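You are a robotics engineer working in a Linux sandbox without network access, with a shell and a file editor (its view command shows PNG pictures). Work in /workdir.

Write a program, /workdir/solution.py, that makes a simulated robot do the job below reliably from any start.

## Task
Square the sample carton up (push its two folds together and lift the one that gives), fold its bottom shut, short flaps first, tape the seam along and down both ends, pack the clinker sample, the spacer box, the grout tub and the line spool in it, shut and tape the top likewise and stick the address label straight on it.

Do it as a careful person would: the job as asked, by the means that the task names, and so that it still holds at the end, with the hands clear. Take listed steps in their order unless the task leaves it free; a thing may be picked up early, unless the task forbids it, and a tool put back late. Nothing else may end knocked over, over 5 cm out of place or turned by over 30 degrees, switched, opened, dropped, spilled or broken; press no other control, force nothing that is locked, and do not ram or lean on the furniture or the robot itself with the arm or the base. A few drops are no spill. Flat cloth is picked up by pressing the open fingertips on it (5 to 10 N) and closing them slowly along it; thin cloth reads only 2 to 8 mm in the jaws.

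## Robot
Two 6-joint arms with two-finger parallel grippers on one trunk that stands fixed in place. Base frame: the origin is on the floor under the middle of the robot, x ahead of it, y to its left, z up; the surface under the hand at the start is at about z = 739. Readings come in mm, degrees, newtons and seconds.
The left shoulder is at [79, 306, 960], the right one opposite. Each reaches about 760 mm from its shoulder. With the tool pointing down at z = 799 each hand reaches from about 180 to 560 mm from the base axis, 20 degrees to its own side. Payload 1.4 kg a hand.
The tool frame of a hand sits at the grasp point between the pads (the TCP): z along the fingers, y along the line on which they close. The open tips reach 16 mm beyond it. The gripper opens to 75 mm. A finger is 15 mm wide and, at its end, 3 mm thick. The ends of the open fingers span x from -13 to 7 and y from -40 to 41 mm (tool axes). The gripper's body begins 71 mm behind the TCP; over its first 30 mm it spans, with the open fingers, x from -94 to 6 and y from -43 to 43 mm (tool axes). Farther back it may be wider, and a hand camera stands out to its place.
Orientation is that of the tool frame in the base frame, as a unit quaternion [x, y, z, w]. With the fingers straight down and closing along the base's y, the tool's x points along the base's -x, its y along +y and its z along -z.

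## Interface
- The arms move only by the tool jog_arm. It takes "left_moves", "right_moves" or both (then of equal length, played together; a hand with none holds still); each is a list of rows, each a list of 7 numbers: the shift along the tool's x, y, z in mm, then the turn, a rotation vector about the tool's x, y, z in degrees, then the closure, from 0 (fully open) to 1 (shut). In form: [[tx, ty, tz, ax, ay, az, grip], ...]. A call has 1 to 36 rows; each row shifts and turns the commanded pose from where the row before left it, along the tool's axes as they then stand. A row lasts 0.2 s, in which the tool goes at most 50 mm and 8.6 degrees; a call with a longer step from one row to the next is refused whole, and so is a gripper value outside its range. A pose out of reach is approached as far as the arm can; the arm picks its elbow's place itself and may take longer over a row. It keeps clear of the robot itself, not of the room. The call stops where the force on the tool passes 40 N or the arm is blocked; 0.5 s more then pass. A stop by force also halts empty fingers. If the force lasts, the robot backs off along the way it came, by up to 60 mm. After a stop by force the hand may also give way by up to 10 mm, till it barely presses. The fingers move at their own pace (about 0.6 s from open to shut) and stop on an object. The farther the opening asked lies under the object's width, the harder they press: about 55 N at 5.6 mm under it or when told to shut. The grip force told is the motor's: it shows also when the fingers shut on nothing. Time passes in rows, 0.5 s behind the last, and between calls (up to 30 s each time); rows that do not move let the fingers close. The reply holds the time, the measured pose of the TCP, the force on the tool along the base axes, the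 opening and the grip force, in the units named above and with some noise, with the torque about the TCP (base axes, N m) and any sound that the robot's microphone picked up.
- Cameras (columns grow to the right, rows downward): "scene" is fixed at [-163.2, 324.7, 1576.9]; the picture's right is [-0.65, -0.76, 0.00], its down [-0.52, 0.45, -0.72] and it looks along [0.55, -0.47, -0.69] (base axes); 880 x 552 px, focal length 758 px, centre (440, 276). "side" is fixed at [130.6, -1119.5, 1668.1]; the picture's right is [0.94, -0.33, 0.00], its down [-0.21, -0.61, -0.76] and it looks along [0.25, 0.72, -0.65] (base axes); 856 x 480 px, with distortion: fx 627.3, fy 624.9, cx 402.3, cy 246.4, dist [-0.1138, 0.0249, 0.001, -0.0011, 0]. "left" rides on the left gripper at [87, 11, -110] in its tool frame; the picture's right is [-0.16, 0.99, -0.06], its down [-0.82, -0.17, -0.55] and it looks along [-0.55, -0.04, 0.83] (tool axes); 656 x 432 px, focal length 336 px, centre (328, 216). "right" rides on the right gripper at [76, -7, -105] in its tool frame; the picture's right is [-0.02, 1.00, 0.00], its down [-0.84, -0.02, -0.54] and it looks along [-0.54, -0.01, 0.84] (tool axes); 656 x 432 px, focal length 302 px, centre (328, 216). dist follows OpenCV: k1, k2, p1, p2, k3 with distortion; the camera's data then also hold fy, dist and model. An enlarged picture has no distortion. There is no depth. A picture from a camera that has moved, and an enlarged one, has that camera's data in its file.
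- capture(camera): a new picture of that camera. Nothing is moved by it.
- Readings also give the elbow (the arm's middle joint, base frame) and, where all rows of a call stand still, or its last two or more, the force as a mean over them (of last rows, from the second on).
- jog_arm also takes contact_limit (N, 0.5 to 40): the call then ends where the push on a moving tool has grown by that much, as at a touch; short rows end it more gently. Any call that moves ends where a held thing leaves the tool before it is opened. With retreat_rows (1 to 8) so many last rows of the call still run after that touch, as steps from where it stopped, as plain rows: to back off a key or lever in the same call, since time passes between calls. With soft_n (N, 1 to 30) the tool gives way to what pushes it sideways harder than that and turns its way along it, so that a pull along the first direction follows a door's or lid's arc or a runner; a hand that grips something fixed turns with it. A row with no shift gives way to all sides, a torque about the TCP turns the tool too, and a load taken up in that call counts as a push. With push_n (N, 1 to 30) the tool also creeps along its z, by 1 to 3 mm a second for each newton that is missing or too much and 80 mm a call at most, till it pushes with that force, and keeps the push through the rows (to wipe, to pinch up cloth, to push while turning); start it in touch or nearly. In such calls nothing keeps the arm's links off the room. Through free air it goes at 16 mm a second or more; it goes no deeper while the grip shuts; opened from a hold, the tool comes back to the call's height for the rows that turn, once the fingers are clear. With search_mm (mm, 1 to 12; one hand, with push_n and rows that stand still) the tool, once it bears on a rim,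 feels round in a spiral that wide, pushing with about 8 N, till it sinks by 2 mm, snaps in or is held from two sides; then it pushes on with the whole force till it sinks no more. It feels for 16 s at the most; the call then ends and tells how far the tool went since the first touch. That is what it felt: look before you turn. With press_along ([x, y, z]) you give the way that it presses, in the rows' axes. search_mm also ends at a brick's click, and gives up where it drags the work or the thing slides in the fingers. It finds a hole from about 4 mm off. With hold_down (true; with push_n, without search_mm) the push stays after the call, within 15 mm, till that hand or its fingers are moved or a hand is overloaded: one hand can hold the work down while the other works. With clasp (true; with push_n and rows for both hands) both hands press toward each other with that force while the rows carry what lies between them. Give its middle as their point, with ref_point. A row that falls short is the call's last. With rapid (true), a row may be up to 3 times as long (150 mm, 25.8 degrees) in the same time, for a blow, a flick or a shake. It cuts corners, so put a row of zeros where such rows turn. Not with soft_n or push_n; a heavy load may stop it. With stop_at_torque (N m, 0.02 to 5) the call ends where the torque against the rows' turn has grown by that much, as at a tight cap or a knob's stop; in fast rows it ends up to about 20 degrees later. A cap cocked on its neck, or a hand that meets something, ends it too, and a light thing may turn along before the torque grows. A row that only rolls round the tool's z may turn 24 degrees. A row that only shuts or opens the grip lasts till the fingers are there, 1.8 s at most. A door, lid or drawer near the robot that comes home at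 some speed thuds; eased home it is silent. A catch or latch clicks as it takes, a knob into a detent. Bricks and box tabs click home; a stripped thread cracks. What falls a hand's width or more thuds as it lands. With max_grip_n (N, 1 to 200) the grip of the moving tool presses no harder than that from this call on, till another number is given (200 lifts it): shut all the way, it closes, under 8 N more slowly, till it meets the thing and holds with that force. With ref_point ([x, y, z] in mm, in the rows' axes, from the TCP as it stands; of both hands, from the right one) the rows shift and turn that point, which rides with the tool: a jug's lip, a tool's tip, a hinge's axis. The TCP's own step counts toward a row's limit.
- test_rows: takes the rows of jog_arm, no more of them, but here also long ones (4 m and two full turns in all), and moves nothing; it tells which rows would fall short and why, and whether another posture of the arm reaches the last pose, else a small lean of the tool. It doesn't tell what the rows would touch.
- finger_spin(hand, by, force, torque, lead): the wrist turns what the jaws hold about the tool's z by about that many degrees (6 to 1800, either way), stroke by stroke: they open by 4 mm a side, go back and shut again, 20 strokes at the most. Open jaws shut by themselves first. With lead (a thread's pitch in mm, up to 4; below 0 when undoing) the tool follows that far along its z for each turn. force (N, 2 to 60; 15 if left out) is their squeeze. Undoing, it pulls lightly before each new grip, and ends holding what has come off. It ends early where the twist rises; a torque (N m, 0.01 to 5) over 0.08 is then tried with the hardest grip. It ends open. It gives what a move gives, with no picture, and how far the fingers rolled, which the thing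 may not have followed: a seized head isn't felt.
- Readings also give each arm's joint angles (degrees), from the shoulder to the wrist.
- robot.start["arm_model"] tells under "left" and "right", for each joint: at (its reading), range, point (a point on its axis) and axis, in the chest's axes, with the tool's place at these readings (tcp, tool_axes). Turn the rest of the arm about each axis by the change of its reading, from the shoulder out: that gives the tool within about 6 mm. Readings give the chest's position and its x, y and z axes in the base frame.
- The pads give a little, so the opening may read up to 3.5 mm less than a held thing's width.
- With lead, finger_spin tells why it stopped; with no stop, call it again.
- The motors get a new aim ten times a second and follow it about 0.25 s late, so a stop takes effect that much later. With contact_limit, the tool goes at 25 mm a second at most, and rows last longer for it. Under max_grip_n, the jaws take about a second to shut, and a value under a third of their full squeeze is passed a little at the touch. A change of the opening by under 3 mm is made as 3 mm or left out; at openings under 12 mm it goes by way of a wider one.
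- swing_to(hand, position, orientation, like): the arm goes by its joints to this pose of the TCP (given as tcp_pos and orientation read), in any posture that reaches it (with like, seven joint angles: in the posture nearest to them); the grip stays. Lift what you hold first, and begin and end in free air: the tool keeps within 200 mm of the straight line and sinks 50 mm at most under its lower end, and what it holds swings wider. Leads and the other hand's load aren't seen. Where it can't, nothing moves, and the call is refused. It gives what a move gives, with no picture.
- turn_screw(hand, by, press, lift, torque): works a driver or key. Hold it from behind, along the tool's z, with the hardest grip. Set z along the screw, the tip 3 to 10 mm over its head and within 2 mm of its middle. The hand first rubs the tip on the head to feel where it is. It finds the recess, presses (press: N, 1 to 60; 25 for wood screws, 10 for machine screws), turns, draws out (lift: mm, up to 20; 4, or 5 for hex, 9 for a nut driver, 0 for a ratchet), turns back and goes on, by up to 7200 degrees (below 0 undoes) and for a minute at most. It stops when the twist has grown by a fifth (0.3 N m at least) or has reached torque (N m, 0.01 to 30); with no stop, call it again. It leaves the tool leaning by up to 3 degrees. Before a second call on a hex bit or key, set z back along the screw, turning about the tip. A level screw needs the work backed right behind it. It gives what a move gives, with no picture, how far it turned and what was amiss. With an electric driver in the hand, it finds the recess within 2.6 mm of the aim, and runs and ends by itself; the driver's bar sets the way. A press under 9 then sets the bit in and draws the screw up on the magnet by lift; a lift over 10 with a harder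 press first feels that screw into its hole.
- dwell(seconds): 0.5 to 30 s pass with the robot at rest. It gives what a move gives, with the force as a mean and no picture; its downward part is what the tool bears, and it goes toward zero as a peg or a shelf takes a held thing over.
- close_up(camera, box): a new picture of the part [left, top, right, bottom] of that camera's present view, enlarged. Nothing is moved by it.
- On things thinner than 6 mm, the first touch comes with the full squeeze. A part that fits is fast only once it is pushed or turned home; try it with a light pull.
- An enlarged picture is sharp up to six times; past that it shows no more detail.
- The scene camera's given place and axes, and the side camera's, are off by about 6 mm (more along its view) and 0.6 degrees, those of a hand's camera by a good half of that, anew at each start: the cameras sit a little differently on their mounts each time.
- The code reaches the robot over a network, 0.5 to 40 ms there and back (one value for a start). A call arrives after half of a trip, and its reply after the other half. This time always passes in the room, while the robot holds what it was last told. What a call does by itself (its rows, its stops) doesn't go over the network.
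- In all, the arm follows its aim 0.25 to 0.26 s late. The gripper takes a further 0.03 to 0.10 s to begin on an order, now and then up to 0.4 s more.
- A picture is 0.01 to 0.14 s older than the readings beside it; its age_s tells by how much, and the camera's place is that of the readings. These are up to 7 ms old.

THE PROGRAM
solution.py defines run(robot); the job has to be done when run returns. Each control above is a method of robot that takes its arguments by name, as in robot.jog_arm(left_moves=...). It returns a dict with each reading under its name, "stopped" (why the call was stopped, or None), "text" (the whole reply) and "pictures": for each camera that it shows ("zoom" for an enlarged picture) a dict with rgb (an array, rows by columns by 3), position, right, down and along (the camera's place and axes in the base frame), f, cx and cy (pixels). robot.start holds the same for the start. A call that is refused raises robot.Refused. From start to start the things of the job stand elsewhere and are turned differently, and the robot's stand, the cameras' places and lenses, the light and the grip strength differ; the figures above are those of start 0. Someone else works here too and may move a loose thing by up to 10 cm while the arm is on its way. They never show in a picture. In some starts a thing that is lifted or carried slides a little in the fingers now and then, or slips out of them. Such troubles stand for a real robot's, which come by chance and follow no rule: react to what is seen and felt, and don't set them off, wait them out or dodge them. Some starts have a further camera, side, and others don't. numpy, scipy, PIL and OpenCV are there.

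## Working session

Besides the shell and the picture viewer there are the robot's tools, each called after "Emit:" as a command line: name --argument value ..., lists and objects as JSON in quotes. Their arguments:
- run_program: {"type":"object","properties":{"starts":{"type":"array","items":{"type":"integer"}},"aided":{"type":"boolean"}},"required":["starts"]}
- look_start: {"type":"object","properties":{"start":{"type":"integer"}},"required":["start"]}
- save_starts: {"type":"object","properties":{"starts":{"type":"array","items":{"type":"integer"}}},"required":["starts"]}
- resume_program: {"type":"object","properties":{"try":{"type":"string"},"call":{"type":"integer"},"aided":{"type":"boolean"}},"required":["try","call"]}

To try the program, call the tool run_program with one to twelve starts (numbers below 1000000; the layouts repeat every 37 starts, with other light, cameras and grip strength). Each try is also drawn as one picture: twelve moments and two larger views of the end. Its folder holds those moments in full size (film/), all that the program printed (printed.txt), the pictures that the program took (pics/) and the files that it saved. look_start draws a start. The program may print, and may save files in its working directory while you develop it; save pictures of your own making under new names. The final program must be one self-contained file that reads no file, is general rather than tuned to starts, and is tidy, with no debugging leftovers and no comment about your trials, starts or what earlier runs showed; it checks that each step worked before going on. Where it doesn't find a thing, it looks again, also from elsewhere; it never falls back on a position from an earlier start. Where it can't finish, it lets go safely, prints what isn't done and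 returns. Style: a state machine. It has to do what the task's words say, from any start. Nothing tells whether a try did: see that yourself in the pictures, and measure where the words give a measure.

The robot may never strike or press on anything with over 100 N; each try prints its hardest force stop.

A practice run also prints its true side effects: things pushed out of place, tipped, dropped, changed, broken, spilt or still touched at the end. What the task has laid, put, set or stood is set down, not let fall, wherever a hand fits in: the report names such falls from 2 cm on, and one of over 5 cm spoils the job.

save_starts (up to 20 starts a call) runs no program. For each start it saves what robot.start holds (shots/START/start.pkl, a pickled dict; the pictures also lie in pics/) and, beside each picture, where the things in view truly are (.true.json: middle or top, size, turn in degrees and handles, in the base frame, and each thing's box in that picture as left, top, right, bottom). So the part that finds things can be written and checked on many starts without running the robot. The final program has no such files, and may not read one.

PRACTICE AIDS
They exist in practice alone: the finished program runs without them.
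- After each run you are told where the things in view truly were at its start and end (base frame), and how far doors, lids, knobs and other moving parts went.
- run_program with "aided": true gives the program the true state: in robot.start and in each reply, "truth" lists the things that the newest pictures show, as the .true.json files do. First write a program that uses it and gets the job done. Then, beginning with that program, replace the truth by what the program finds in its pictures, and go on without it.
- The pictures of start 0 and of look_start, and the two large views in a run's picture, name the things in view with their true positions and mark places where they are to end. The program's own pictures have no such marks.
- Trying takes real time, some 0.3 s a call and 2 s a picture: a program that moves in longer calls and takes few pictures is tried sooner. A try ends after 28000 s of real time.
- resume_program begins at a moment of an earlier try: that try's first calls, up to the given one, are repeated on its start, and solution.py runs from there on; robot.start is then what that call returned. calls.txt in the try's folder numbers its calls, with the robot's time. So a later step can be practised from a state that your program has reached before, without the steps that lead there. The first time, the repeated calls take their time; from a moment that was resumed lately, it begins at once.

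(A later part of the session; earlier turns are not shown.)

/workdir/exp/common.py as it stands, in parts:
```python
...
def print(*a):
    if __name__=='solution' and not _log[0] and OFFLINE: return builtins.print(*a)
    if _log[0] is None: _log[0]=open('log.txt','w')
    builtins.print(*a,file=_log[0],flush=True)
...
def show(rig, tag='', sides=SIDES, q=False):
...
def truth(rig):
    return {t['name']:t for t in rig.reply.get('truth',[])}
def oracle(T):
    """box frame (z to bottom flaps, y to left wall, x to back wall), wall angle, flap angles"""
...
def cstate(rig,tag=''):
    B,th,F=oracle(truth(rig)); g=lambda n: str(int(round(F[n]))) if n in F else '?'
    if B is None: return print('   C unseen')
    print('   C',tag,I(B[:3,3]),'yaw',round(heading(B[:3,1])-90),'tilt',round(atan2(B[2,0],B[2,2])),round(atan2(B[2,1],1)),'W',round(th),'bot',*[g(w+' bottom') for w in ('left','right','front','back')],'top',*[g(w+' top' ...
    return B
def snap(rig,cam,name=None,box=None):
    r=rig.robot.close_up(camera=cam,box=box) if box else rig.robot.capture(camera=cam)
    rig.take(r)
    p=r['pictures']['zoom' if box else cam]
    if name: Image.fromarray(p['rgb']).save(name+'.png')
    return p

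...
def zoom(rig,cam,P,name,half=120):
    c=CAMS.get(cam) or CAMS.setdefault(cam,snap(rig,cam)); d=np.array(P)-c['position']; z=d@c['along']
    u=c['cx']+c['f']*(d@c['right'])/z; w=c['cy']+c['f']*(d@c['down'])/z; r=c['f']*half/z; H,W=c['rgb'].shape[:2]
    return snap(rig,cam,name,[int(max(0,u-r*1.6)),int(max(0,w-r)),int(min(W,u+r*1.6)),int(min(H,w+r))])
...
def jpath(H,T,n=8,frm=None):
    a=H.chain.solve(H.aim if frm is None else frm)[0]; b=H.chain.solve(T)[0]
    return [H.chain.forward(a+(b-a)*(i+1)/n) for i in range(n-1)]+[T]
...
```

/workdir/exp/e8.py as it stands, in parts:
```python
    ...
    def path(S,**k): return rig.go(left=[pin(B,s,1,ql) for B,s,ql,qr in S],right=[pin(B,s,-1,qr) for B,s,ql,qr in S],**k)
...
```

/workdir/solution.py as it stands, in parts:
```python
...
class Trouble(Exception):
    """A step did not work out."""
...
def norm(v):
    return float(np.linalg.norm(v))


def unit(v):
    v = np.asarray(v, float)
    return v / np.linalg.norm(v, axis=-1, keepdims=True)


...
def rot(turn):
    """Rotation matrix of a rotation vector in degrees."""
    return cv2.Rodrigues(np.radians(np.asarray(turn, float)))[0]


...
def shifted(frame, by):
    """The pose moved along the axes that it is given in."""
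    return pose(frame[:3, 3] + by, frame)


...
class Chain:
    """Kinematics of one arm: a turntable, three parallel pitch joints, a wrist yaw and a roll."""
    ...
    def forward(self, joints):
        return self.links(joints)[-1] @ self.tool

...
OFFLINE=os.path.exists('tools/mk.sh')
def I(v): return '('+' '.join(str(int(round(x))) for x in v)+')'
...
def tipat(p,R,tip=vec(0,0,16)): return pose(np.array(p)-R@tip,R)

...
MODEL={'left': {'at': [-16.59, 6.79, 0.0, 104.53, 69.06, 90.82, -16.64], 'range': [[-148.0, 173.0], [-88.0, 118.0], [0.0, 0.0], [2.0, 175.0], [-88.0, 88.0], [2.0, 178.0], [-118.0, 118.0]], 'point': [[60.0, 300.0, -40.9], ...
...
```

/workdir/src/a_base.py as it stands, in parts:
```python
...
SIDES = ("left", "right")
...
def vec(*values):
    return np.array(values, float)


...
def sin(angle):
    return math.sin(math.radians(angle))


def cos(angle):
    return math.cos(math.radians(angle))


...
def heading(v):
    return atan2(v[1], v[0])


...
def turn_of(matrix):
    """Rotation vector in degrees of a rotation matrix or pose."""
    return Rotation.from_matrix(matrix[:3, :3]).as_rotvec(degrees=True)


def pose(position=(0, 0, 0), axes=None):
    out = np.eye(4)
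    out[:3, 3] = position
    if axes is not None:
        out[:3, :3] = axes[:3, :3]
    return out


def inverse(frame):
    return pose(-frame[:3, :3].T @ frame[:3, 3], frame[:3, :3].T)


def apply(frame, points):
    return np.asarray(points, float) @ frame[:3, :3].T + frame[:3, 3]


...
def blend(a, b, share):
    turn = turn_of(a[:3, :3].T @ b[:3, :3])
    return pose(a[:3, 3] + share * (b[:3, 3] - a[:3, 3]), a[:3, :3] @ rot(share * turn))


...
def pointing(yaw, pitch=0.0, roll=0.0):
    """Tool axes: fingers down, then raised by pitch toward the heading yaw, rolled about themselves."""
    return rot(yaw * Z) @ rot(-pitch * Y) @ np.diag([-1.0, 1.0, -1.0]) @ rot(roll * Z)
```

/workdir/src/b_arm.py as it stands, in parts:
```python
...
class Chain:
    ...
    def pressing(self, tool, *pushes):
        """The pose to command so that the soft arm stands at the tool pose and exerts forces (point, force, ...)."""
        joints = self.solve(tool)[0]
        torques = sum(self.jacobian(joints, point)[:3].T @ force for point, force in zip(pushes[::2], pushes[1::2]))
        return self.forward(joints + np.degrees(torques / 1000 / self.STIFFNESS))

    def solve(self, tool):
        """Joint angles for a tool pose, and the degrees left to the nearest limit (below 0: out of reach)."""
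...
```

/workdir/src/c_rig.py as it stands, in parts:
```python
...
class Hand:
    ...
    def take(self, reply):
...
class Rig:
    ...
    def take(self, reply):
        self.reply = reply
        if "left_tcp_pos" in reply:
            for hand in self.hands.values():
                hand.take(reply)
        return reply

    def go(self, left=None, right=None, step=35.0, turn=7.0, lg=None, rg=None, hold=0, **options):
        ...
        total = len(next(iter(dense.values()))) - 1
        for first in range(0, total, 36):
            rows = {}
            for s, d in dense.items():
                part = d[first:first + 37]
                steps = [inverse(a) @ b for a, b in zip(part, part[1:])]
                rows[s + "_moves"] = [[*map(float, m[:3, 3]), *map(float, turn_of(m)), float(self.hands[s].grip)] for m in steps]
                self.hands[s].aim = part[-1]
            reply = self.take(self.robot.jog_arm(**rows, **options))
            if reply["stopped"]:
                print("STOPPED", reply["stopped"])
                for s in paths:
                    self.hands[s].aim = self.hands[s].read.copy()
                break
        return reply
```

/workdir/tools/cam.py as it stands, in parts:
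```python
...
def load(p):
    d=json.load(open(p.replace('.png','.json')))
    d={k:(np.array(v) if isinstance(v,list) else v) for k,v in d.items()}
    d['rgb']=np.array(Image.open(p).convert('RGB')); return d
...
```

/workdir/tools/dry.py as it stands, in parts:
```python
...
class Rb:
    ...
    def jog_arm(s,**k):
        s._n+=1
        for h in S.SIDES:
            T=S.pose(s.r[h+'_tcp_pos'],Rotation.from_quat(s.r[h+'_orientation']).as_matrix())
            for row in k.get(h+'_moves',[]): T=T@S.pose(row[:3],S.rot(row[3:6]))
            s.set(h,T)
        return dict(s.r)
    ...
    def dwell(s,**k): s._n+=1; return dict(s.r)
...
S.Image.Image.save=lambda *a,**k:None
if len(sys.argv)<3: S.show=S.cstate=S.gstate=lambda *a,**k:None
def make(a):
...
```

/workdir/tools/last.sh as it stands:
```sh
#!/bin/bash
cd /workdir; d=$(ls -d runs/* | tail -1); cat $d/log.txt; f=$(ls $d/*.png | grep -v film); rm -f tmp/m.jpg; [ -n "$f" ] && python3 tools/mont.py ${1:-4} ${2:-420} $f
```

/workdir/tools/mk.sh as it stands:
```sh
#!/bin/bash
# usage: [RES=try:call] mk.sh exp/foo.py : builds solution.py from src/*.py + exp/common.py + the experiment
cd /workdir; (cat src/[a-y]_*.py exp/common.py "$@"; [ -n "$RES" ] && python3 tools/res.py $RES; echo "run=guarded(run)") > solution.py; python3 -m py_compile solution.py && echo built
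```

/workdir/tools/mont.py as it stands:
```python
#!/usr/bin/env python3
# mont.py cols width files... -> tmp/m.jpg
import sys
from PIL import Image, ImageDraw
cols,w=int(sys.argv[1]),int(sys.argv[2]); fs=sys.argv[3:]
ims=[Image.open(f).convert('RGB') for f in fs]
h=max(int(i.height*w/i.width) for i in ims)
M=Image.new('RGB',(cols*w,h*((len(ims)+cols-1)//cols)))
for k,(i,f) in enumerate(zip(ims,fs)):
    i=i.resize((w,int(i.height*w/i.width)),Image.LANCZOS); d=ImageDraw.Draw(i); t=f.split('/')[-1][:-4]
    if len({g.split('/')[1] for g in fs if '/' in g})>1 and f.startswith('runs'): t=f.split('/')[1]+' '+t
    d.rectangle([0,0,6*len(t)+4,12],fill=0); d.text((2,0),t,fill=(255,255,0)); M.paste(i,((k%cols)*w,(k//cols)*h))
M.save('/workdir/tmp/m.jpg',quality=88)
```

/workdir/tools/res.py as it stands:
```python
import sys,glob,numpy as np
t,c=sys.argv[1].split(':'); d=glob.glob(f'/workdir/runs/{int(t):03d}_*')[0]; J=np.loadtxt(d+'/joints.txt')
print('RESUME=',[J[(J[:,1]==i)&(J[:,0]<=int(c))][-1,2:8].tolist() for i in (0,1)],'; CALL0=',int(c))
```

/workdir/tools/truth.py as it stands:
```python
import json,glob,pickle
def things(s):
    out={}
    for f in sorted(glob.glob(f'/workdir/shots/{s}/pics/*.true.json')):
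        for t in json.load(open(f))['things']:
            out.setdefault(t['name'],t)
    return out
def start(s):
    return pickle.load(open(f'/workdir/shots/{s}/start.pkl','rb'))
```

View /workdir/tmp/m.jpg

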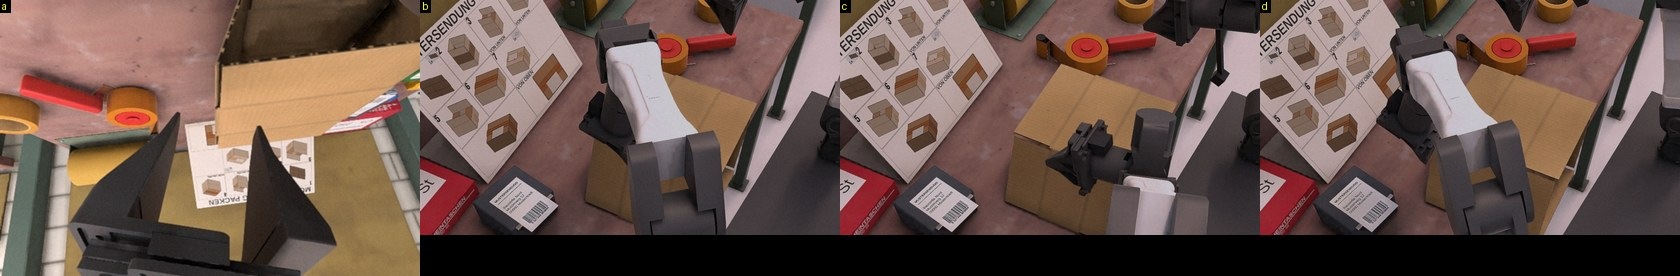

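```bash
cd /workdir && cat > tools/tops.py <<'E'
import sys; sys.path.insert(0,'/workdir/tools')
import truth as T, cam, numpy as np, cv2
from PIL import Image
ks=[int(a) for a in sys.argv[1:]]; mm=4; x0,x1,y0,y1=150,850,-850,450
def px(p): return (int((y1-p[1])/mm),int((x1-p[0])/mm))
ims=[]
for k in ks:
    th=T.things(k); z=min(t['foot_top_z'][0] for t in th.values() if 'foot_top_z' in t)
    A=[cam.top(cam.load(f'/workdir/shots/{k}/pics/000_{n}.png'),z,x0,x1,y0,y1,mm) for n in ('scene','side')]
    def sc(a): h=cv2.cvtColor(a,cv2.COLOR_RGB2HSV).astype(float); return cv2.blur((h[...,1]*h[...,2]>5000)+.3*(h[...,2]>0),(31,31))
    s=[sc(a) for a in A]; i=int(s[1].mean()>s[0].mean())
    a=np.where((s[i]+.3>=s[1-i])[...,None],A[i],A[1-i]).copy()
    cv2.rectangle(a,px((350,-20)),px((510,-240)),(0,255,255),1)
    cv2.putText(a,str(k),(2,14),0,.5,(255,255,0),2); ims.append(cv2.copyMakeBorder(a,1,1,1,1,0,value=(255,255,255)))
while len(ims)%5: ims.append(ims[0]*0)
Image.fromarray(np.vstack([np.hstack(ims[i:i+5]) for i in range(0,len(ims),5)])).save('/workdir/tmp/m.jpg',quality=90)
E
python3 tools/tops.py $(seq 0 19); cp tmp/m.jpg tmp/m1.jpg;  python3 tools/tops.py $(seq 20 36)
```

```text
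(no output)
```

View /workdir/tmp/m1.jpg

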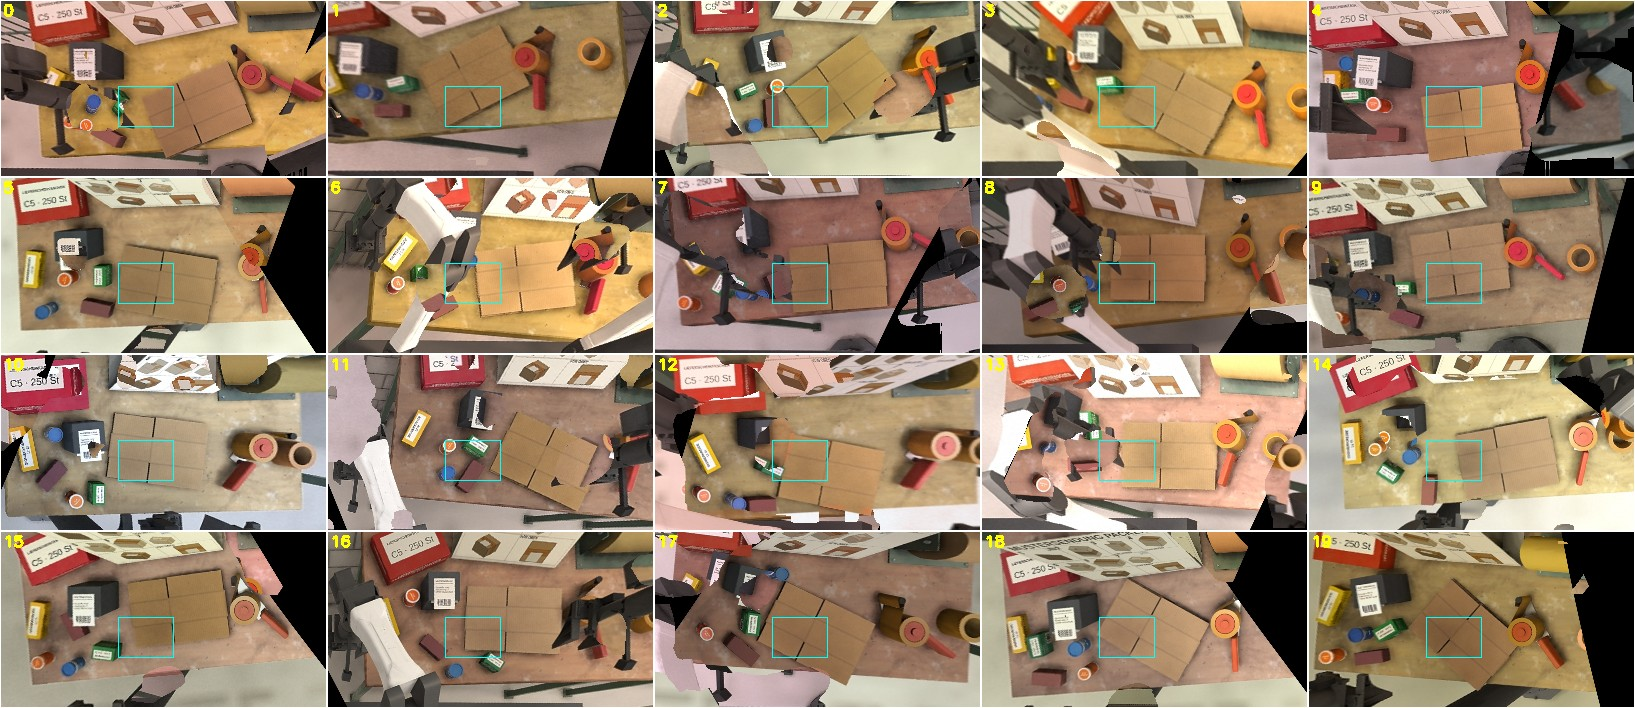

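View /workdir/tmp/m.jpg

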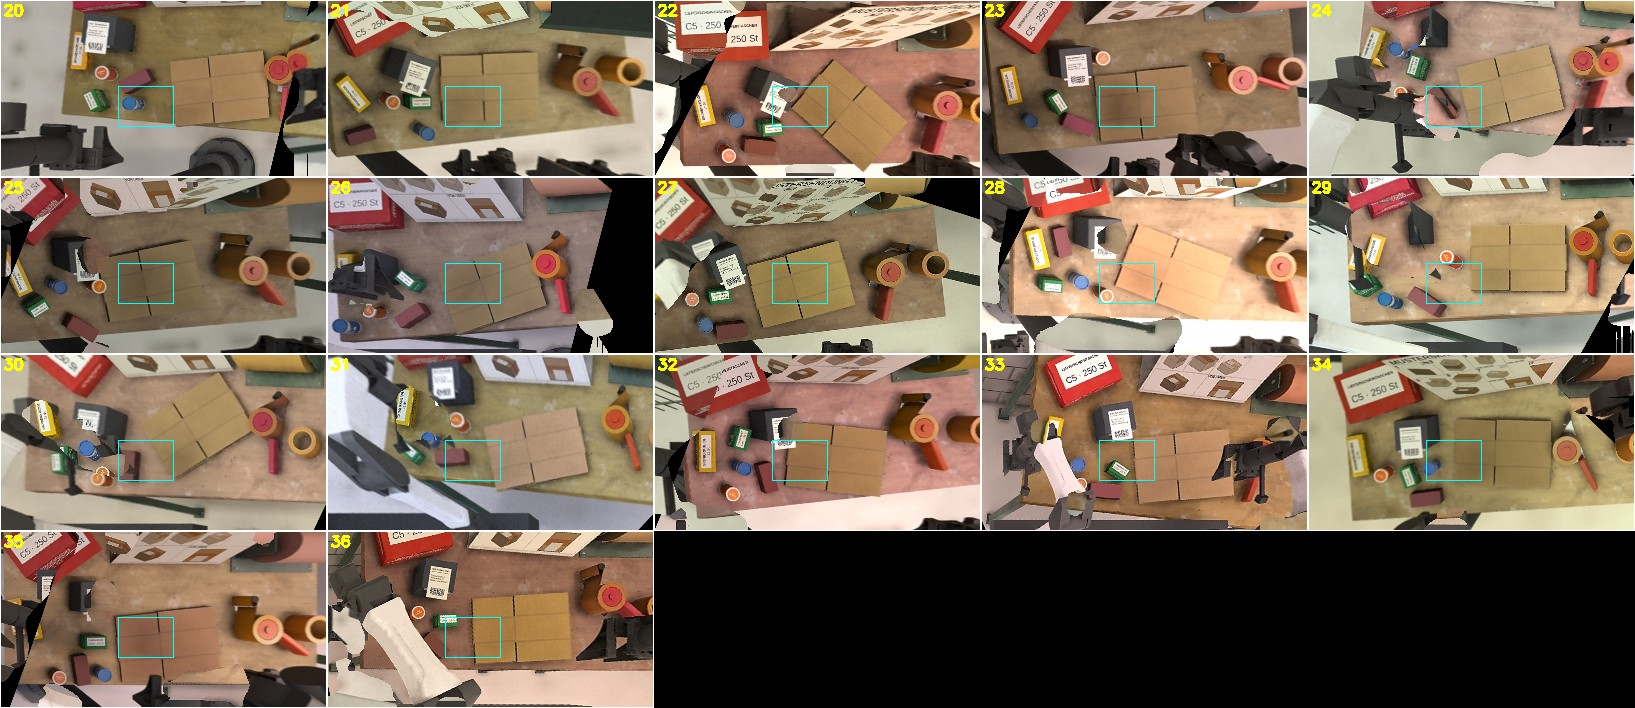

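```bash
cd /workdir
cat > exp/e9.py <<'E'
def run(robot):
    rig=Rig(robot); rs=np.random.RandomState(1); out=[]
    def row(a,b): m=inverse(a)@b; return [*map(float,m[:3,3]),*map(float,turn_of(m)),1.0]
    rig.go(lg=1,rg=1)
    while len(out)<150:
        s=SIDES[len(out)%3>0]; H=rig.hands[s]
        A=pointing(rs.uniform(-70,70),rs.uniform(0,90),rs.choice([0,0,-90,90]))
        if len(out)<110:
            a=vec(450,rs.uniform(-450,100),rs.uniform(770,1100)); d=-X*10
            if len(out)%4==0: a=vec(rs.uniform(100,280),a[1],1050); d=-Z*9
        else:
            H=rig.right; s='right'; A=pointing(rs.uniform(0,120),rs.uniform(0,90),rs.choice([0,-90,90]))
            if len(out)==110: rig.go(left=pose((400,0,900),pointing(-40,20)),hold=2)
            a=vec(rs.uniform(300,480),-280,rs.uniform(850,1050)); d=Y*8
        P=[pose(a+d*i,A) for i in range(32)]; ok=[H.chain.solve(p)[1]>1 for p in P]+[False]; n=ok.index(False)
        if n<8: continue
        P=P[:n]
        if len(out)<110 and min(apply(P[-1],[(-44,0,-166),(85,0,-115)])[:,0])>150: continue
        Q=[H.aim]+jpath(H,P[0],4)+P[1:]
        try: r=robot.test_rows(**{s+'_moves':[row(a,b) for a,b in zip(Q,Q[1:])]})['text']
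        except robot.Refused as e: r='REF '+str(e)
        out.append((s,Q[1:],r,rig.left.joints))
    pickle.dump(out,open('probe.pkl','wb'))
    for o in out[:2]+out[112:113]: print(o[2][:700])
E
tools/mk.sh exp/e9.py
```

```text
built
```

Emit:
run_program --starts '[4]' --aided true

```text
start 4: the program ran to its end; ended at 9 s after 152 calls; force stops 0; side effects: none; picture: runs/024_start4/film.png
truly, at the start (base frame, mm): sample carton middle [358.0, -124.0, 737.0], turned -82.0 degrees; clinker sample middle [323.0, 127.0, 747.0], turned -91.0 degrees; sample carton inside top [314.0, -130.0, 818.0], turned -82.0 degrees; spacer box middle [471.0, 233.0, 753.0], turned 93.0 degrees; grout tub middle [590.0, 248.0, 753.0], turned -60.0 degrees; line spool middle [436.0, 146.0, 752.0], turned -93.0 degrees; address label middle [537.0, 104.0, 810.0], turned -95.0 degrees; sample carton left bottom flap middle [268.0, -107.0, 743.0], turned to 0.0 degrees (shut 90.0, open 0.0); sample carton left wall middle [354.0, -94.0, 743.0], turned to 2.0 degrees (shut 90.0, open 0.0); sample carton front bottom flap middle [268.0, -137.0, 737.0], turned to 0.0 degrees (shut 90.0, open 0.0); sample carton left top flap middle [441.0, -82.0, 743.0], turned to 0.0 degrees (shut 90.0, open 0.0); sample carton front top flap middle [449.0, -112.0, 737.0], turned to 0.0 degrees (shut 90.0, open 0.0); sample carton back bottom flap middle [290.0, -295.0, 746.0], turned to 0.0 degrees (shut 90.0, open 0.0); sample carton back wall middle [380.0, -283.0, 746.0], turned to 178.0 degrees (shut 90.0, open 0.0); sample carton right bottom flap middle [298.0, -325.0, 739.0], turned to -0.0 degrees (shut 90.0, open 0.0); sample carton right wall middle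 [385.0, -313.0, 739.0], turned to 2.0 degrees (shut 90.0, open 0.0)
truly, at the end (base frame, mm): sample carton middle [358.0, -124.0, 737.0], turned -82.0 degrees; clinker sample middle [323.0, 127.0, 747.0], turned -91.0 degrees; sample carton inside top [314.0, -130.0, 818.0], turned -82.0 degrees; spacer box middle [471.0, 233.0, 753.0], turned 93.0 degrees; grout tub middle [590.0, 248.0, 753.0], turned -60.0 degrees; line spool middle [436.0, 146.0, 752.0], turned -93.0 degrees; address label middle [537.0, 104.0, 810.0], turned -95.0 degrees; sample carton left top flap middle [441.0, -82.0, 743.0], turned to 0.0 degrees (shut 90.0, open 0.0); sample carton left wall middle [354.0, -94.0, 743.0], turned to 2.0 degrees (shut 90.0, open 0.0); sample carton front top flap middle [449.0, -112.0, 737.0], turned to 0.0 degrees (shut 90.0, open 0.0); sample carton left bottom flap middle [268.0, -107.0, 743.0], turned to 0.0 degrees (shut 90.0, open 0.0); label feeder middle [563.0, 102.0, 772.0], turned -95.0 degrees; sample carton front bottom flap middle [268.0, -137.0, 737.0], turned to 0.0 degrees (shut 90.0, open 0.0); sample carton back bottom flap middle [290.0, -295.0, 746.0], turned to 0.0 degrees (shut 90.0, open 0.0); sample carton back wall middle [380.0, -283.0, 746.0], turned to 178.0 degrees (shut 90.0, open 0.0); sample carton right bottom flap middle [298.0, -325.0, 739.0], turned to -0.0 degrees (shut 90.0, open 0.0)
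truly, parts that move: sample carton left bottom flap turns from 90 (shut) to 0 (open) degrees: 0 at the start, 0 to 0 on the way, 0 at the end; sample carton left wall turns from 90 (shut) to 0 (open) degrees: 2 at the start, 2 to 2 on the way, 2 at the end; sample carton front bottom flap turns from 90 (shut) to 0 (open) degrees: 0 at the start, 0 to 0 on the way, 0 at the end; sample carton left top flap turns from 90 (shut) to 0 (open) degrees: 0 at the start, 0 to 0 on the way, 0 at the end; sample carton front top flap turns from 90 (shut) to 0 (open) degrees: 0 at the start, 0 to 0 on the way, 0 at the end; sample carton back bottom flap turns from 90 (shut) to 0 (open) degrees: 0 at the start, 0 to 0 on the way, 0 at the end; sample carton back wall turns from 90 (shut) to 0 (open) degrees: 178 at the start, 178 to 178 on the way, 178 at the end; sample carton right bottom flap turns from 90 (shut) to 0 (open) degrees: -0 at the start, -0 to -0 on the way, -0 at the end
```

```bash
cd /workdir && tools/last.sh
```

```text
left hand would fall short: row 22, 23, 24, 25, 26, 27, 28, 29, 30, 31, 32, 33, 34, 35 (row 22: the arm would meet the robot's body; short by 5.0 mm and 0.0 degrees; no clear posture reaches the last pose from here)
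right hand would fall short: row 31, 32, 33, 34, 35 (row 31: the arm would meet the robot's body; short by 8.0 mm and 0.0 degrees; no clear posture reaches the last pose from here; it does with the tool turned by [8.0, 13.0, 0.0] degrees about the base axes)
every row is in reach
```

```bash
cd /workdir && cat > tools/body.py <<'E'
import sys,pickle,re; sys.path.insert(0,'/workdir'); import solution as S, numpy as np
from solution import *
from builtins import print
CH={s:Chain(MODEL[s],vec(0,0,960)) for s in SIDES}
D=pickle.load(open('/workdir/runs/024_start4/probe.pkl','rb'))
import collections; print(collections.Counter((i>=110,(re.search(r'\(row \d+: ([^;]*)',d[2]) or [0,d[2][:20]])[1]) for i,d in enumerate(D)))
for i,(s,Q,t,lj) in enumerate(D):
    m=re.search(r'\(row (\d+): ([^;]*); short by ([\d.]+)',t)
    if not m or 'joint' in m[2] or int(m[1])<5: continue
    k=int(m[1])-1; T=shifted(Q[k],-unit(Q[k][:3,3]-Q[k-1][:3,3])*float(m[3]))
    P=apply(T,[(0,0,16),(85,0,-115),(-44,0,-166)])
    if i<110 and i%2==0 or i>=110: print(i,s[0],'tip',I(P[0]),'cam',I(P[1]),'wr',I(P[2]))
print(apply(CH['left'].forward(D[-1][3]),[(0,0,16),(85,0,-115),(-44,0,-166)]))
E
python3 tools/body.py
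```

```text
Counter({(False, "the arm would meet the robot's body"): 49, (False, 'every row is in reac'): 44, (True, 'the arm would meet the other arm'): 24, (False, 'the arm would meet the other arm'): 17, (True, 'every row is in reac'): 16})
0 l tip (262 20 886) cam (122 88 871) wr (136 81 1009)
2 r tip (241 -280 806) cam (174 -419 831) wr (195 -375 961)
4 r tip (238 -367 943) cam (121 -304 1025) wr (109 -439 1058)
8 r tip (176 -12 868) cam (32 -73 871) wr (60 -61 1006)
10 r tip (311 -102 763) cam (180 -176 803) wr (233 -146 928)
16 r tip (119 -27 862) cam (0 -80 948) wr (89 -40 1047)
18 l tip (207 86 814) cam (97 99 924) wr (165 -14 966)
20 r tip (259 97 873) cam (248 -52 916) wr (117 -10 933)
22 r tip (329 -258 841) cam (187 -192 832) wr (205 -201 970)
28 r tip (153 103 865) cam (49 -11 884) wr (78 21 1015)
30 l tip (295 -113 813) cam (167 -36 768) wr (156 -29 906)
32 r tip (251 -404 852) cam (101 -385 890) wr (160 -393 1015)
34 r tip (200 -226 838) cam (205 -326 958) wr (115 -231 1004)
40 r tip (155 -184 922) cam (43 -244 1013) wr (132 -196 1108)
48 l tip (119 16 864) cam (49 135 937) wr (94 59 1045)
50 r tip (205 -226 928) cam (137 -345 1003) wr (51 -240 1033)
52 r tip (154 -215 910) cam (99 -341 984) wr (134 -260 1091)
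56 r tip (191 20 923) cam (54 -37 876) wr (40 -43 1014)
58 r tip (243 -240 817) cam (128 -289 911) wr (223 -248 1003)
62 r tip (200 -167 999) cam (67 -241 1037) wr (161 -343 1052)
64 r tip (268 -358 839) cam (120 -397 869) wr (171 -384 997)
68 r tip (239 -187 1026) cam (90 -226 1002) wr (96 -225 1141)
72 l tip (151 -148 866) cam (6 -125 917) wr (62 0 937)
76 r tip (241 -81 888) cam (86 -70 873) wr (100 -71 1011)
88 r tip (273 -276 976) cam (125 -307 1015) wr (128 -169 1030)
92 r tip (229 -267 816) cam (171 -357 929) wr (133 -231 973)
96 l tip (213 -88 829) cam (193 20 940) wr (107 -80 984)
100 r tip (155 -264 974) cam (29 -309 1053) wr (116 -278 1156)
104 r tip (171 -5 851) cam (91 27 981) wr (200 -43 1032)
108 l tip (283 -93 933) cam (138 -85 875) wr (113 -84 1012)
111 r tip (484 -132 952) cam (377 -219 1025) wr (332 -90 1054)
113 r tip (368 -104 894) cam (335 -229 981) wr (360 -134 1079)
114 r tip (437 -67 986) cam (339 -88 1105) wr (452 -153 1151)
116 r tip (334 -136 972) cam (324 -225 1101) wr (290 -100 1151)
117 r tip (423 -39 1042) cam (296 -110 983) wr (274 -122 1120)
119 r tip (471 -111 944) cam (433 -221 1048) wr (352 -116 1089)
120 r tip (481 -51 931) cam (443 -198 969) wr (458 -141 1094)
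121 r tip (475 -110 947) cam (449 -220 1055) wr (362 -120 1097)
126 r tip (336 -61 963) cam (216 -131 1033) wr (291 -88 1142)
127 r tip (451 -111 987) cam (332 -174 1066) wr (413 -131 1169)
128 r tip (370 -50 886) cam (272 -68 1007) wr (387 -132 1054)
129 r tip (457 -105 1000) cam (363 -200 1081) wr (430 -133 1183)
130 r tip (375 -90 960) cam (334 -193 1070) wr (268 -79 1113)
133 r tip (425 -50 837) cam (333 -48 963) wr (445 -112 1013)
136 r tip (449 -120 965) cam (437 -254 1044) wr (446 -162 1147)
137 r tip (397 -68 1008) cam (241 -77 1021) wr (280 -75 1154)
139 r tip (331 -94 857) cam (329 -183 985) wr (283 -62 1035)
142 r tip (431 -161 876) cam (454 -244 1006) wr (396 -129 1057)
145 r tip (427 -59 943) cam (347 -191 968) wr (373 -148 1098)
146 r tip (433 -51 1037) cam (318 -33 1141) wr (372 -154 1181)
147 r tip (481 -45 1044) cam (329 -43 1079) wr (359 -178 1093)
149 r tip (337 -136 915) cam (333 -238 1034) wr (337 -117 1102)
[[ 403.7   -3.9  886. ]
 [ 308.    76.3  979.8]
 [ 387.7   10.1 1072. ]]
```

```bash
cd /workdir && python3 - <<'E'
p='src/b_arm.py'; s=open(p).read()
s=s.rstrip()+'''

    def balls(self, tool, width):
        """The hand, the wrist and the forearm as balls (x, y, z, radius)."""
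        hand = [(85, 0, -115, 17), (45, 0, -115, 6), (10, 0, -115, 6)]
        hand += [(-44, 0, z, 31) for z in (-115, -145, -175)]
        hand += [(x, y, -78, 14) for x in (-80, -44, -8) for y in (-36, 0, 36)]
        for way in (-1, 1):
            for back in (0, 0.25, 0.5, 0.75, 1):
                radius = 2 + 10 * back
                hand += [(x, way * (width / 2 + radius), 14 - 68 * back, radius)
                         for x in np.linspace(-11 - 71 * back, 7 - radius, 2 + int(2 * back))]
        hand = np.array(hand)
        hand[:, :3] = apply(tool, hand[:, :3])
        links = self.links(self.solve(tool)[0])
        elbow, knuckle = apply(links[2], self.point[2]), apply(links[3], self.point[3])
        wrist = apply(tool, self.wrist_in_tool)
        motor = wrist + links[3][:3, 0] * 60
        limb = [(*p, 33) for p in (motor, (motor + knuckle) / 2, *np.linspace(knuckle, elbow, 7))]
        return np.vstack([hand, limb])


def trunk_clearance(balls):
    """Least distance of balls from the robot's beam and the arms' feet."""
    x, y, z, radius = balls.T
    beam = np.hypot(np.maximum(x - 140, 0), np.maximum(z - 840, 0))
    foot = np.sqrt((x - 62) ** 2 + (np.abs(y) - 300) ** 2 + np.maximum(z - 960, 0) ** 2) - 55
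    return float((np.minimum(beam, foot) - radius).min())


def ball_clearance(a, b):
    return float((np.linalg.norm(a[:, None, :3] - b[:, :3], axis=2) - a[:, None, 3] - b[:, 3]).min())
'''
open(p,'w').write(s)
E
tools/mk.sh exp/e9.py
cat > tools/body.py <<'E'
import sys,pickle,re; sys.path.insert(0,'/workdir'); import solution as S, numpy as np
from solution import *
from builtins import print
CH={s:Chain(MODEL[s],vec(0,0,960)) for s in SIDES}
D=pickle.load(open('/workdir/runs/024_start4/probe.pkl','rb'))
o={'body':[],'arm':[],'okb':[],'oka':[]}
for i,(s,Q,t,lj) in enumerate(D):
    m=re.search(r'\(row (\d+): ([^;]*); short by ([\d.]+)',t)
    LB=CH['left'].balls(CH['left'].forward(lj),0)
    if not m:
        b=CH[s].balls(Q[-1],0); o['okb'].append(int(trunk_clearance(b)))
        if s=='right': o['oka'].append(int(ball_clearance(b,LB)))
    if not m or 'joint' in m[2] or int(m[1])<5: continue
    k=int(m[1])-1; T=shifted(Q[k],-unit(Q[k][:3,3]-Q[k-1][:3,3])*float(m[3])); b=CH[s].balls(T,0)
    if 'body' in m[2]: o['body'].append(int(trunk_clearance(b)))
    elif s=='right': o['arm'].append(int(ball_clearance(b,LB)))
for k in o: print(k,sorted(o[k])[:60 if len(k)!=3 or k=='arm' else 12])
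E
python3 tools/body.py
```

```text
built
body [-11, -5, -1, 0, 2, 3, 5, 6, 10, 11, 11, 11, 11, 12, 12, 13, 14, 15, 15, 15, 15, 16, 16, 17, 17, 18, 18, 19, 20, 21, 21, 21, 21, 21, 22, 22, 24, 26, 27, 27, 29, 30, 31, 32, 43, 72, 77]
arm [-16, -13, -13, -13, -9, -6, -5, -1, 0, 0, 0, 1, 2, 3, 6, 7, 7, 10, 11, 13, 20, 30]
okb [-9, 18, 19, 20, 30, 31, 32, 39, 40, 41, 41, 45]
oka [-13, -12, -9, -6, -3, -2, -1, 0, 0, 5, 9, 9]
```

```bash
cd /workdir
python3 - <<'E'
p='src/c_rig.py'; s=open(p).read()
s=s.replace("""            reply = self.take(self.robot.jog_arm(**rows, **options))
""","""            if not OFFLINE:
                verdict = self.robot.test_rows(**rows)["text"]
                if "fall short" in verdict:
                    raise Trouble(verdict)
            else:
                for i in range(first + 1, first + len(part)):
                    B = [h.chain.balls(dense[s][i] if s in dense else h.aim, 75 * (1 - h.grip)) for s, h in self.hands.items()]
                    c = trunk_clearance(B[0]), trunk_clearance(B[1]), ball_clearance(*B), min((b[:, 2] - b[:, 3]).min() for b in B)
                    if min(c[:2]) < 30 or c[2] < 10:
                        print("TIGHT", self.robot._n + CALL0 + 1, i, I(c)); break
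            reply = self.take(self.robot.jog_arm(**rows, **options))
""")
open(p,'w').write(s)
E
tools/mk.sh exp/e9.py
cat > tools/r2.py <<'E'
import sys; sys.path.insert(0,'/workdir'); import solution as S, numpy as np
from solution import *
from builtins import print
CH={s:Chain(MODEL[s],vec(0,0,960)) for s in SIDES}
def rng(v): return (v[0],v[-1]) if v else None
def ok(s,T): return CH[s].solve(T)[1]>3 and trunk_clearance(CH[s].balls(T,75))>30
for b in (55,70,85):
 for xc in (370,430,490):
    o=[]
    for z in (830,880,930):
      for s,k in (('left',1),('right',-1)):
        o.append(rng([p for p in range(-120,140,5) if ok(s,tipat((xc,-140+114*k,z),rot(-p*Y)@pointing(-90*k,b)))]))
    print(b,xc,*o)
E
python3 tools/r2.py
```

```text
built
55 370 (-60, 60) (-25, 0) (-60, 70) (-15, 80) (-55, 80) (-5, 80)
55 430 (-45, 65) (-15, 75) (-45, 75) (-10, 80) (-40, 85) (0, 85)
55 490 (-25, 75) (-10, 75) (-25, 80) (0, 80) (-20, 90) (5, 85)
70 370 (-75, 50) (85, 85) (-75, 65) None (-75, 75) None
70 430 (-75, 65) None (-75, 75) None (-75, 85) None
70 490 (-55, 75) None (-50, 85) None (-45, 95) None
85 370 (-80, 20) None (-90, 45) None (-105, 70) None
85 430 (-105, 50) None (-105, 70) None (-105, 90) None
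85 490 (-105, 75) None (-105, 95) None (-105, 120) None
```

```bash
cd /workdir && cat > exp/tipm.py <<'E'
CT=vec(-13,0,16)
def box(c,yaw,tilt): return pose(c,rot(yaw*Z)@rot(-tilt*Y))
def cl(H,B,at,q,out=0,f=0,s=0):
    k=1 if H.side=='left' else -1; W=B@pose((0,110*k,0),rot(s*Z)); p=apply(W,vec(at[0],(4+out)*k,at[1]))
    return H.chain.pressing(tipat(p,W[:3,:3]@rot(-q*Y)@pointing(-90*k,55),CT),p,-f*k*B[:3,1])
def clgo(rig,S,**k): return rig.go(left=[cl(rig.left,*s) for s in S],right=[cl(rig.right,*s) for s in S],**k)
def via(H,T,up=120):
    a=shifted(H.aim,max(0,min(up,960-H.aim[2,3]))*Z); b=shifted(T,max(0,min(up,960-T[2,3]))*Z); return [a]+jpath(H,b,6,a)+[T]
E
cat > exp/e8.py <<'E'
def run(robot):
    rig=Rig(robot); R=rig.right; L=rig.left
    snap(rig,'side'); B,th,_=oracle(truth(rig))
    if OFFLINE: B,th=box((357,-145,815),5,90),73
    y0=heading(B[:3,1])-90; c0=B[:3,3]; at=(20,-10); s=th-90
    B0=shifted(B,-B[:3,1]*20*cos(th))
    rig.go(left=via(L,cl(L,B0,at,-90,30)),right=via(R,cl(R,box(B0[:3,3],y0-8,90),at,-90,30)),lg=.5,rg=.5); cstate(rig)
    B0=box(B0[:3,3],y0-4,90)
    clgo(rig,[(B0,at,-90),(B0,at,-90,0,4)],step=10,hold=2); show(rig,'c'); cstate(rig)
    B1=box((440,-150,818),-15,90)
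    clgo(rig,[(blend(B0,B1,t),at,-90,0,4) for t in np.linspace(0,1,5)],step=15,hold=2); cstate(rig)
    clgo(rig,[(B1,at,-90,35)],step=10); cstate(rig)
    at=(15,0)
    clgo(rig,[(B1,at,q,35) for q in range(-90,-19,10)],lg=0,rg=0); B=cstate(rig); B1=box(B[:3,3],heading(B[:3,1])-90,90) if not OFFLINE else B1
    clgo(rig,[(B1,at,-20),(B1,at,-20,0,7)],step=8,hold=2); show(rig,'c'); cstate(rig); zoom(rig,'side',B1[:3,3],'a',220)
    S=[(box((440-20*(90-t)/90,-150,735+12+82*sin(t)+131*cos(t)),-15,t),at,-20,0,7) for t in range(90,-1,-10)]
    clgo(rig,S[:5],step=15,hold=2); show(rig,'half'); cstate(rig)
    clgo(rig,S[5:],step=15,hold=2); show(rig,'up'); cstate(rig)
    B2=box((420,-150,735+128),-15,0)
    clgo(rig,[(B2,at,-20,0,7)],step=5,hold=2); show(rig,'down'); cstate(rig); zoom(rig,'side',B2[:3,3],'b',220)
    clgo(rig,[(B2,at,-20,0,0),(B2,at,-20,35,0)],step=8,hold=2); cstate(rig); zoom(rig,'scene',B2[:3,3],'c',220); cstate(rig)
    rig.take(robot.dwell(seconds=20)); cstate(rig); show(rig,'end')
E
RES=15:42 tools/mk.sh exp/sq.py exp/tipm.py exp/e8.py; sed -i 's/S.show=S.cstate=S.gstate=lambda \*a,\*\*k:None/S.show=S.gstate=lambda *a,**k:None; S.cstate=lambda r,*a:S.oracle(S.truth(r))[0]/' tools/dry.py; python3 tools/dry.py 15:42 2>&1| tail -3 | cut -c1-200
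```

```text
built
  File "/workdir/solution.py", line 270, in go
    raise Trouble(f"the {s} hand cannot reach {tool[:3, 3].round()} {joints.round()} {spare:.1f}")
solution.Trouble: the right hand cannot reach [ 358. -322.  951.] [ -23.   19.   97.   88.   43. -117.] -0.3
```

```bash
cd /workdir && sed -i 's/y0-8,90/y0-17,90/; s/y0-4,90/y0-17,90/' exp/e8.py; RES=15:42 tools/mk.sh exp/sq.py exp/tipm.py exp/e8.py; python3 tools/dry.py 15:42 2>&1| tail -3 | cut -c1-200
```

```text
built
  File "/workdir/solution.py", line 270, in go
    raise Trouble(f"the {s} hand cannot reach {tool[:3, 3].round()} {joints.round()} {spare:.1f}")
solution.Trouble: the right hand cannot reach [ 397. -314.  833.] [-25.  41. 164. -88.  26. -98.] -0.4
```

```bash
cd /workdir && sed -i 's/(440,-150,818)/(470,-150,818)/; s/440-20\*/470-50*/' exp/e8.py; RES=15:42 tools/mk.sh exp/sq.py exp/tipm.py exp/e8.py; python3 tools/dry.py 15:42 2>&1| tail -3 | cut -c1-200
```

```text
built
  File "/workdir/solution.py", line 270, in go
    raise Trouble(f"the {s} hand cannot reach {tool[:3, 3].round()} {joints.round()} {spare:.1f}")
solution.Trouble: the right hand cannot reach [ 431. -301.  833.] [-19.  42. 158. -89.  31. -92.] -0.5
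```

```bash
cd /workdir && sed -i 's/(470,-150,818),-15/(470,-150,818),-8/; s/,-15,t)/,-15+7*t\/90,t)/; s/at,-20/at,-24/g; s/range(-90,-19,10)/range(-84,-23,10)/' exp/e8.py; RES=15:42 tools/mk.sh exp/sq.py exp/tipm.py exp/e8.py; python3 tools/dry.py 15:42 2>&1| tail -1 | cut -c1-200
```

```text
built
solution.Trouble: the left hand cannot reach [458. -52. 903.] [ 28.  72.  20.  84.  29. -70.] -5.8
```

```bash
cd /workdir && cat > tools/r3.py <<'E'
import sys; sys.path.insert(0,'/workdir'); import solution as S, numpy as np
from solution import *
from builtins import print
CH={s:Chain(MODEL[s],vec(0,0,960)) for s in SIDES}
def marg(s,c,yaw,p,var,w):
    k=1 if s=='left' else -1; Rz=rot(yaw*Z); A=Rz@rot(-p*Y)@pointing(-90*k,var[0],var[1]*-k); P=np.array(c)+Rz@vec(0,114*k,0)
    T=tipat(P,A); T2=CH[s].pressing(T,P,-6*k*Rz[:,1]); T3=shifted(T,25*k*Rz[:,1])
    return min(CH[s].solve(T2)[1],CH[s].solve(T3)[1],CH[s].solve(T)[1],(trunk_clearance(CH[s].balls(T,w))-30)/3)
ps=range(50,101,5)
for var,w in (((55,0),75),((20,90),0),((35,90),0),((50,90),0),((45,45),0)):
  for yc in (-130,-200):
    st={(x,y):[[marg(s,(x,yc,838),y,p,var,w) for p in ps] for s in SIDES] for x in (430,480) for y in (-20,-10,0,10)}
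    en={(x,y):[[marg(s,(x,yc,890),y,p-90,var,w) for p in ps] for s in SIDES] for x in (380,430) for y in (-30,-20,-10,0,10)}
    for xe in (380,430):
      r=max((round(np.minimum(a,b).max(1).min(),1),ka,kb,[ps[i] for i in np.minimum(a,b).argmax(1)]) for ka,a in st.items() for kb,b in en.items() if kb[0]==xe)
      print(var,yc,float(r[0]),*r[1:])
E
python3 tools/r3.py
```

```text
(55, 0) -130 12.9 (480, 0) (380, -10) [65, 75]
(55, 0) -130 7.1 (480, 0) (430, -10) [70, 75]
(55, 0) -200 9.4 (480, -10) (380, -20) [80, 75]
(55, 0) -200 0.7 (480, 0) (430, -10) [75, 85]
(20, 90) -130 9.4 (480, -20) (380, -10) [85, 70]
(20, 90) -130 4.9 (480, 10) (430, 0) [85, 80]
(20, 90) -200 8.3 (480, 10) (380, 0) [85, 80]
(20, 90) -200 -3.7 (480, 10) (430, 10) [85, 85]
(35, 90) -130 11.5 (480, 10) (380, 0) [70, 80]
(35, 90) -130 4.5 (480, -10) (430, -10) [85, 70]
(35, 90) -200 8.4 (480, 0) (380, -10) [85, 80]
(35, 90) -200 0.5 (480, 10) (430, 0) [80, 85]
(50, 90) -130 15.2 (480, 0) (380, -10) [70, 75]
(50, 90) -130 10.3 (480, -10) (430, -10) [80, 75]
(50, 90) -200 9.5 (480, -20) (380, -20) [90, 70]
(50, 90) -200 6.8 (480, 0) (430, -10) [85, 85]
(45, 45) -130 12.2 (480, 0) (380, -10) [75, 75]
(45, 45) -130 4.6 (480, -10) (430, -10) [80, 70]
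(45, 45) -200 8.2 (480, 0) (380, -10) [75, 80]
(45, 45) -200 -1.6 (480, 0) (430, -10) [90, 80]
```

```bash
cd /workdir && python3 - <<'E'
p='exp/tipm.py'; s=open(p).read()
s=s.replace("CT=vec(-13,0,16)","CT=vec(-3,0,16)").replace("pointing(-90*k,55)","pointing(-90*k,48,-90*k)")
open(p,'w').write(s)
E
cat > exp/e8.py <<'E'
def run(robot):
    rig=Rig(robot); R=rig.right; L=rig.left
    snap(rig,'side'); B,th,_=oracle(truth(rig))
    if OFFLINE: B,th=box((357,-145,815),5,90),73
    y0=heading(B[:3,1])-90; at=(10,0); B0=box(B[:3,3],y0,90); q=-14
    rig.go(left=via(L,cl(L,B0,at,-60,30)),right=via(R,cl(R,B0,at,-60,30)),lg=1,rg=1); cstate(rig)
    clgo(rig,[(B0,at,-60),(B0,at,-60,0,5)],step=10,hold=2); show(rig,'c'); cstate(rig)
    B1=box((480,-140,825),-10,90)
    clgo(rig,[(blend(B0,B1,t),at,-60,0,5) for t in np.linspace(0,1,5)],step=15,hold=2); cstate(rig); B1=shifted(B1,-8*Z)
    clgo(rig,[(B1,at,-60,0,5),(B1,at,-60,30)],step=10); cstate(rig)
    clgo(rig,[(B1,at,k,30) for k in np.linspace(-60,q,5)]); B=cstate(rig); B1=box(B[:3,3],heading(B[:3,1])-90,90) if not OFFLINE else B1
    clgo(rig,[(B1,at,q),(B1,at,q,0,7)],step=8,hold=2); show(rig,'c'); cstate(rig); zoom(rig,'side',B1[:3,3],'a',220)
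    S=[(box((480-60*(90-t)/90,-140,735+12+82*sin(t)+131*cos(t)),-10,t),at,q,0,7) for t in range(90,-1,-10)]
    clgo(rig,S[:5],step=15,hold=2); show(rig,'half'); cstate(rig)
    clgo(rig,S[5:],step=15,hold=2); show(rig,'up'); cstate(rig)
    B2=box((420,-140,735+128),-10,0)
    clgo(rig,[(B2,at,q,0,7)],step=5,hold=2); show(rig,'down'); cstate(rig); zoom(rig,'side',B2[:3,3],'b',220)
    clgo(rig,[(B2,at,q,0,0),(B2,at,q,35,0)],step=8,hold=2); cstate(rig); zoom(rig,'scene',B2[:3,3],'c',220); cstate(rig)
    rig.take(robot.dwell(seconds=20)); cstate(rig); show(rig,'end')
E
RES=15:42 tools/mk.sh exp/sq.py exp/tipm.py exp/e8.py; python3 tools/dry.py 15:42 2>&1| tail -1 | cut -c1-200
```

```text
built
dry ok
```

Emit:
resume_program --try "015_start4" --call 41 --aided true

```text
start 4: the program ran to its end; ended at 128 s after 27 calls; force stops 0; side effects: none; picture: runs/025_start4/film.png
truly, at the start (base frame, mm): sample carton middle [358.0, -124.0, 737.0], turned -82.0 degrees; clinker sample middle [323.0, 127.0, 747.0], turned -91.0 degrees; sample carton inside top [314.0, -130.0, 818.0], turned -82.0 degrees; spacer box middle [471.0, 233.0, 753.0], turned 93.0 degrees; grout tub middle [590.0, 248.0, 753.0], turned -60.0 degrees; line spool middle [436.0, 146.0, 752.0], turned -93.0 degrees; address label middle [537.0, 104.0, 810.0], turned -95.0 degrees; sample carton left bottom flap middle [268.0, -107.0, 743.0], turned to 0.0 degrees (shut 90.0, open 0.0); sample carton left wall middle [354.0, -94.0, 743.0], turned to 2.0 degrees (shut 90.0, open 0.0); sample carton front bottom flap middle [268.0, -137.0, 737.0], turned to 0.0 degrees (shut 90.0, open 0.0); sample carton left top flap middle [441.0, -82.0, 743.0], turned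 to 0.0 degrees (shut 90.0, open 0.0); sample carton front top flap middle [449.0, -112.0, 737.0], turned to 0.0 degrees (shut 90.0, open 0.0); sample carton back bottom flap middle [290.0, -295.0, 746.0], turned to 0.0 degrees (shut 90.0, open 0.0); sample carton back wall middle [380.0, -283.0, 746.0], turned to 178.0 degrees (shut 90.0, open 0.0); sample carton right bottom flap middle [298.0, -325.0, 739.0], turned to -0.0 degrees (shut 90.0, open 0.0); sample carton right wall middle [385.0, -313.0, 739.0], turned to 2.0 degrees (shut 90.0, open 0.0)
truly, at the end (base frame, mm): sample carton middle [467.0, -60.0, 737.0], turned -101.0 degrees; clinker sample middle [323.0, 127.0, 747.0], turned -91.0 degrees; sample carton inside top [423.0, -51.0, 818.0], turned -101.0 degrees; spacer box middle [471.0, 233.0, 753.0], turned 93.0 degrees; grout tub middle [590.0, 248.0, 753.0], turned -60.0 degrees; line spool middle [428.0, 117.0, 761.0], turned -54.0 degrees; address label middle [537.0, 104.0, 810.0], turned -95.0 degrees; sample carton left wall middle [480.0, 8.0, 807.0], turned to 57.8 degrees (shut 90.0, open 0.0); sample carton left bottom flap middle [395.0, 25.0, 807.0], turned to 0.0 degrees (shut 90.0, open 0.0); sample carton right wall middle [436.0, -211.0, 805.0], turned to 57.8 degrees (shut 90.0, open 0.0); sample carton left top flap middle [566.0, -10.0, 807.0], turned to 1.3 degrees (shut 90.0, open 0.0); sample carton right bottom flap middle [351.0, -193.0, 805.0], turned to -0.0 degrees (shut 90.0, open 0.0); sample carton back wall middle [450.0, -143.0, 876.0], turned to 122.2 degrees (shut 90.0, open 0.0); sample carton right top flap middle [522.0, -228.0, 805.0], turned to -0.0 degrees (shut 90.0, open 0.0); sample carton back bottom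 flap middle [360.0, -125.0, 876.0], turned to 0.1 degrees (shut 90.0, open 0.0); sample carton front bottom flap middle [377.0, -42.0, 737.0], turned to 0.3 degrees (shut 90.0, open 0.0)
truly, parts that move: sample carton left bottom flap turns from 90 (shut) to 0 (open) degrees: 0 at the start, 0 to 0 on the way, 0 at the end; sample carton left wall turns from 90 (shut) to 0 (open) degrees: 2 at the start, 2 to 72.6 on the way, 57.8 at the end; sample carton front bottom flap turns from 90 (shut) to 0 (open) degrees: 0 at the start, 0 to 0.4 on the way, 0.3 at the end; sample carton left top flap turns from 90 (shut) to 0 (open) degrees: 0 at the start, 0 to 1.3 on the way, 1.3 at the end; sample carton front top flap turns from 90 (shut) to 0 (open) degrees: 0 at the start, 0 to 0.5 on the way, 0.5 at the end; sample carton back bottom flap turns from 90 (shut) to 0 (open) degrees: 0 at the start, 0 to 0.1 on the way, 0.1 at the end; sample carton back wall turns from 90 (shut) to 0 (open) degrees: 178 at the start, 107.4 to 178 on the way, 122.2 at the end; sample carton right bottom flap turns from 90 (shut) to 0 (open) degrees: -0 at the start, -0 to -0 on the way, -0 at the end
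```

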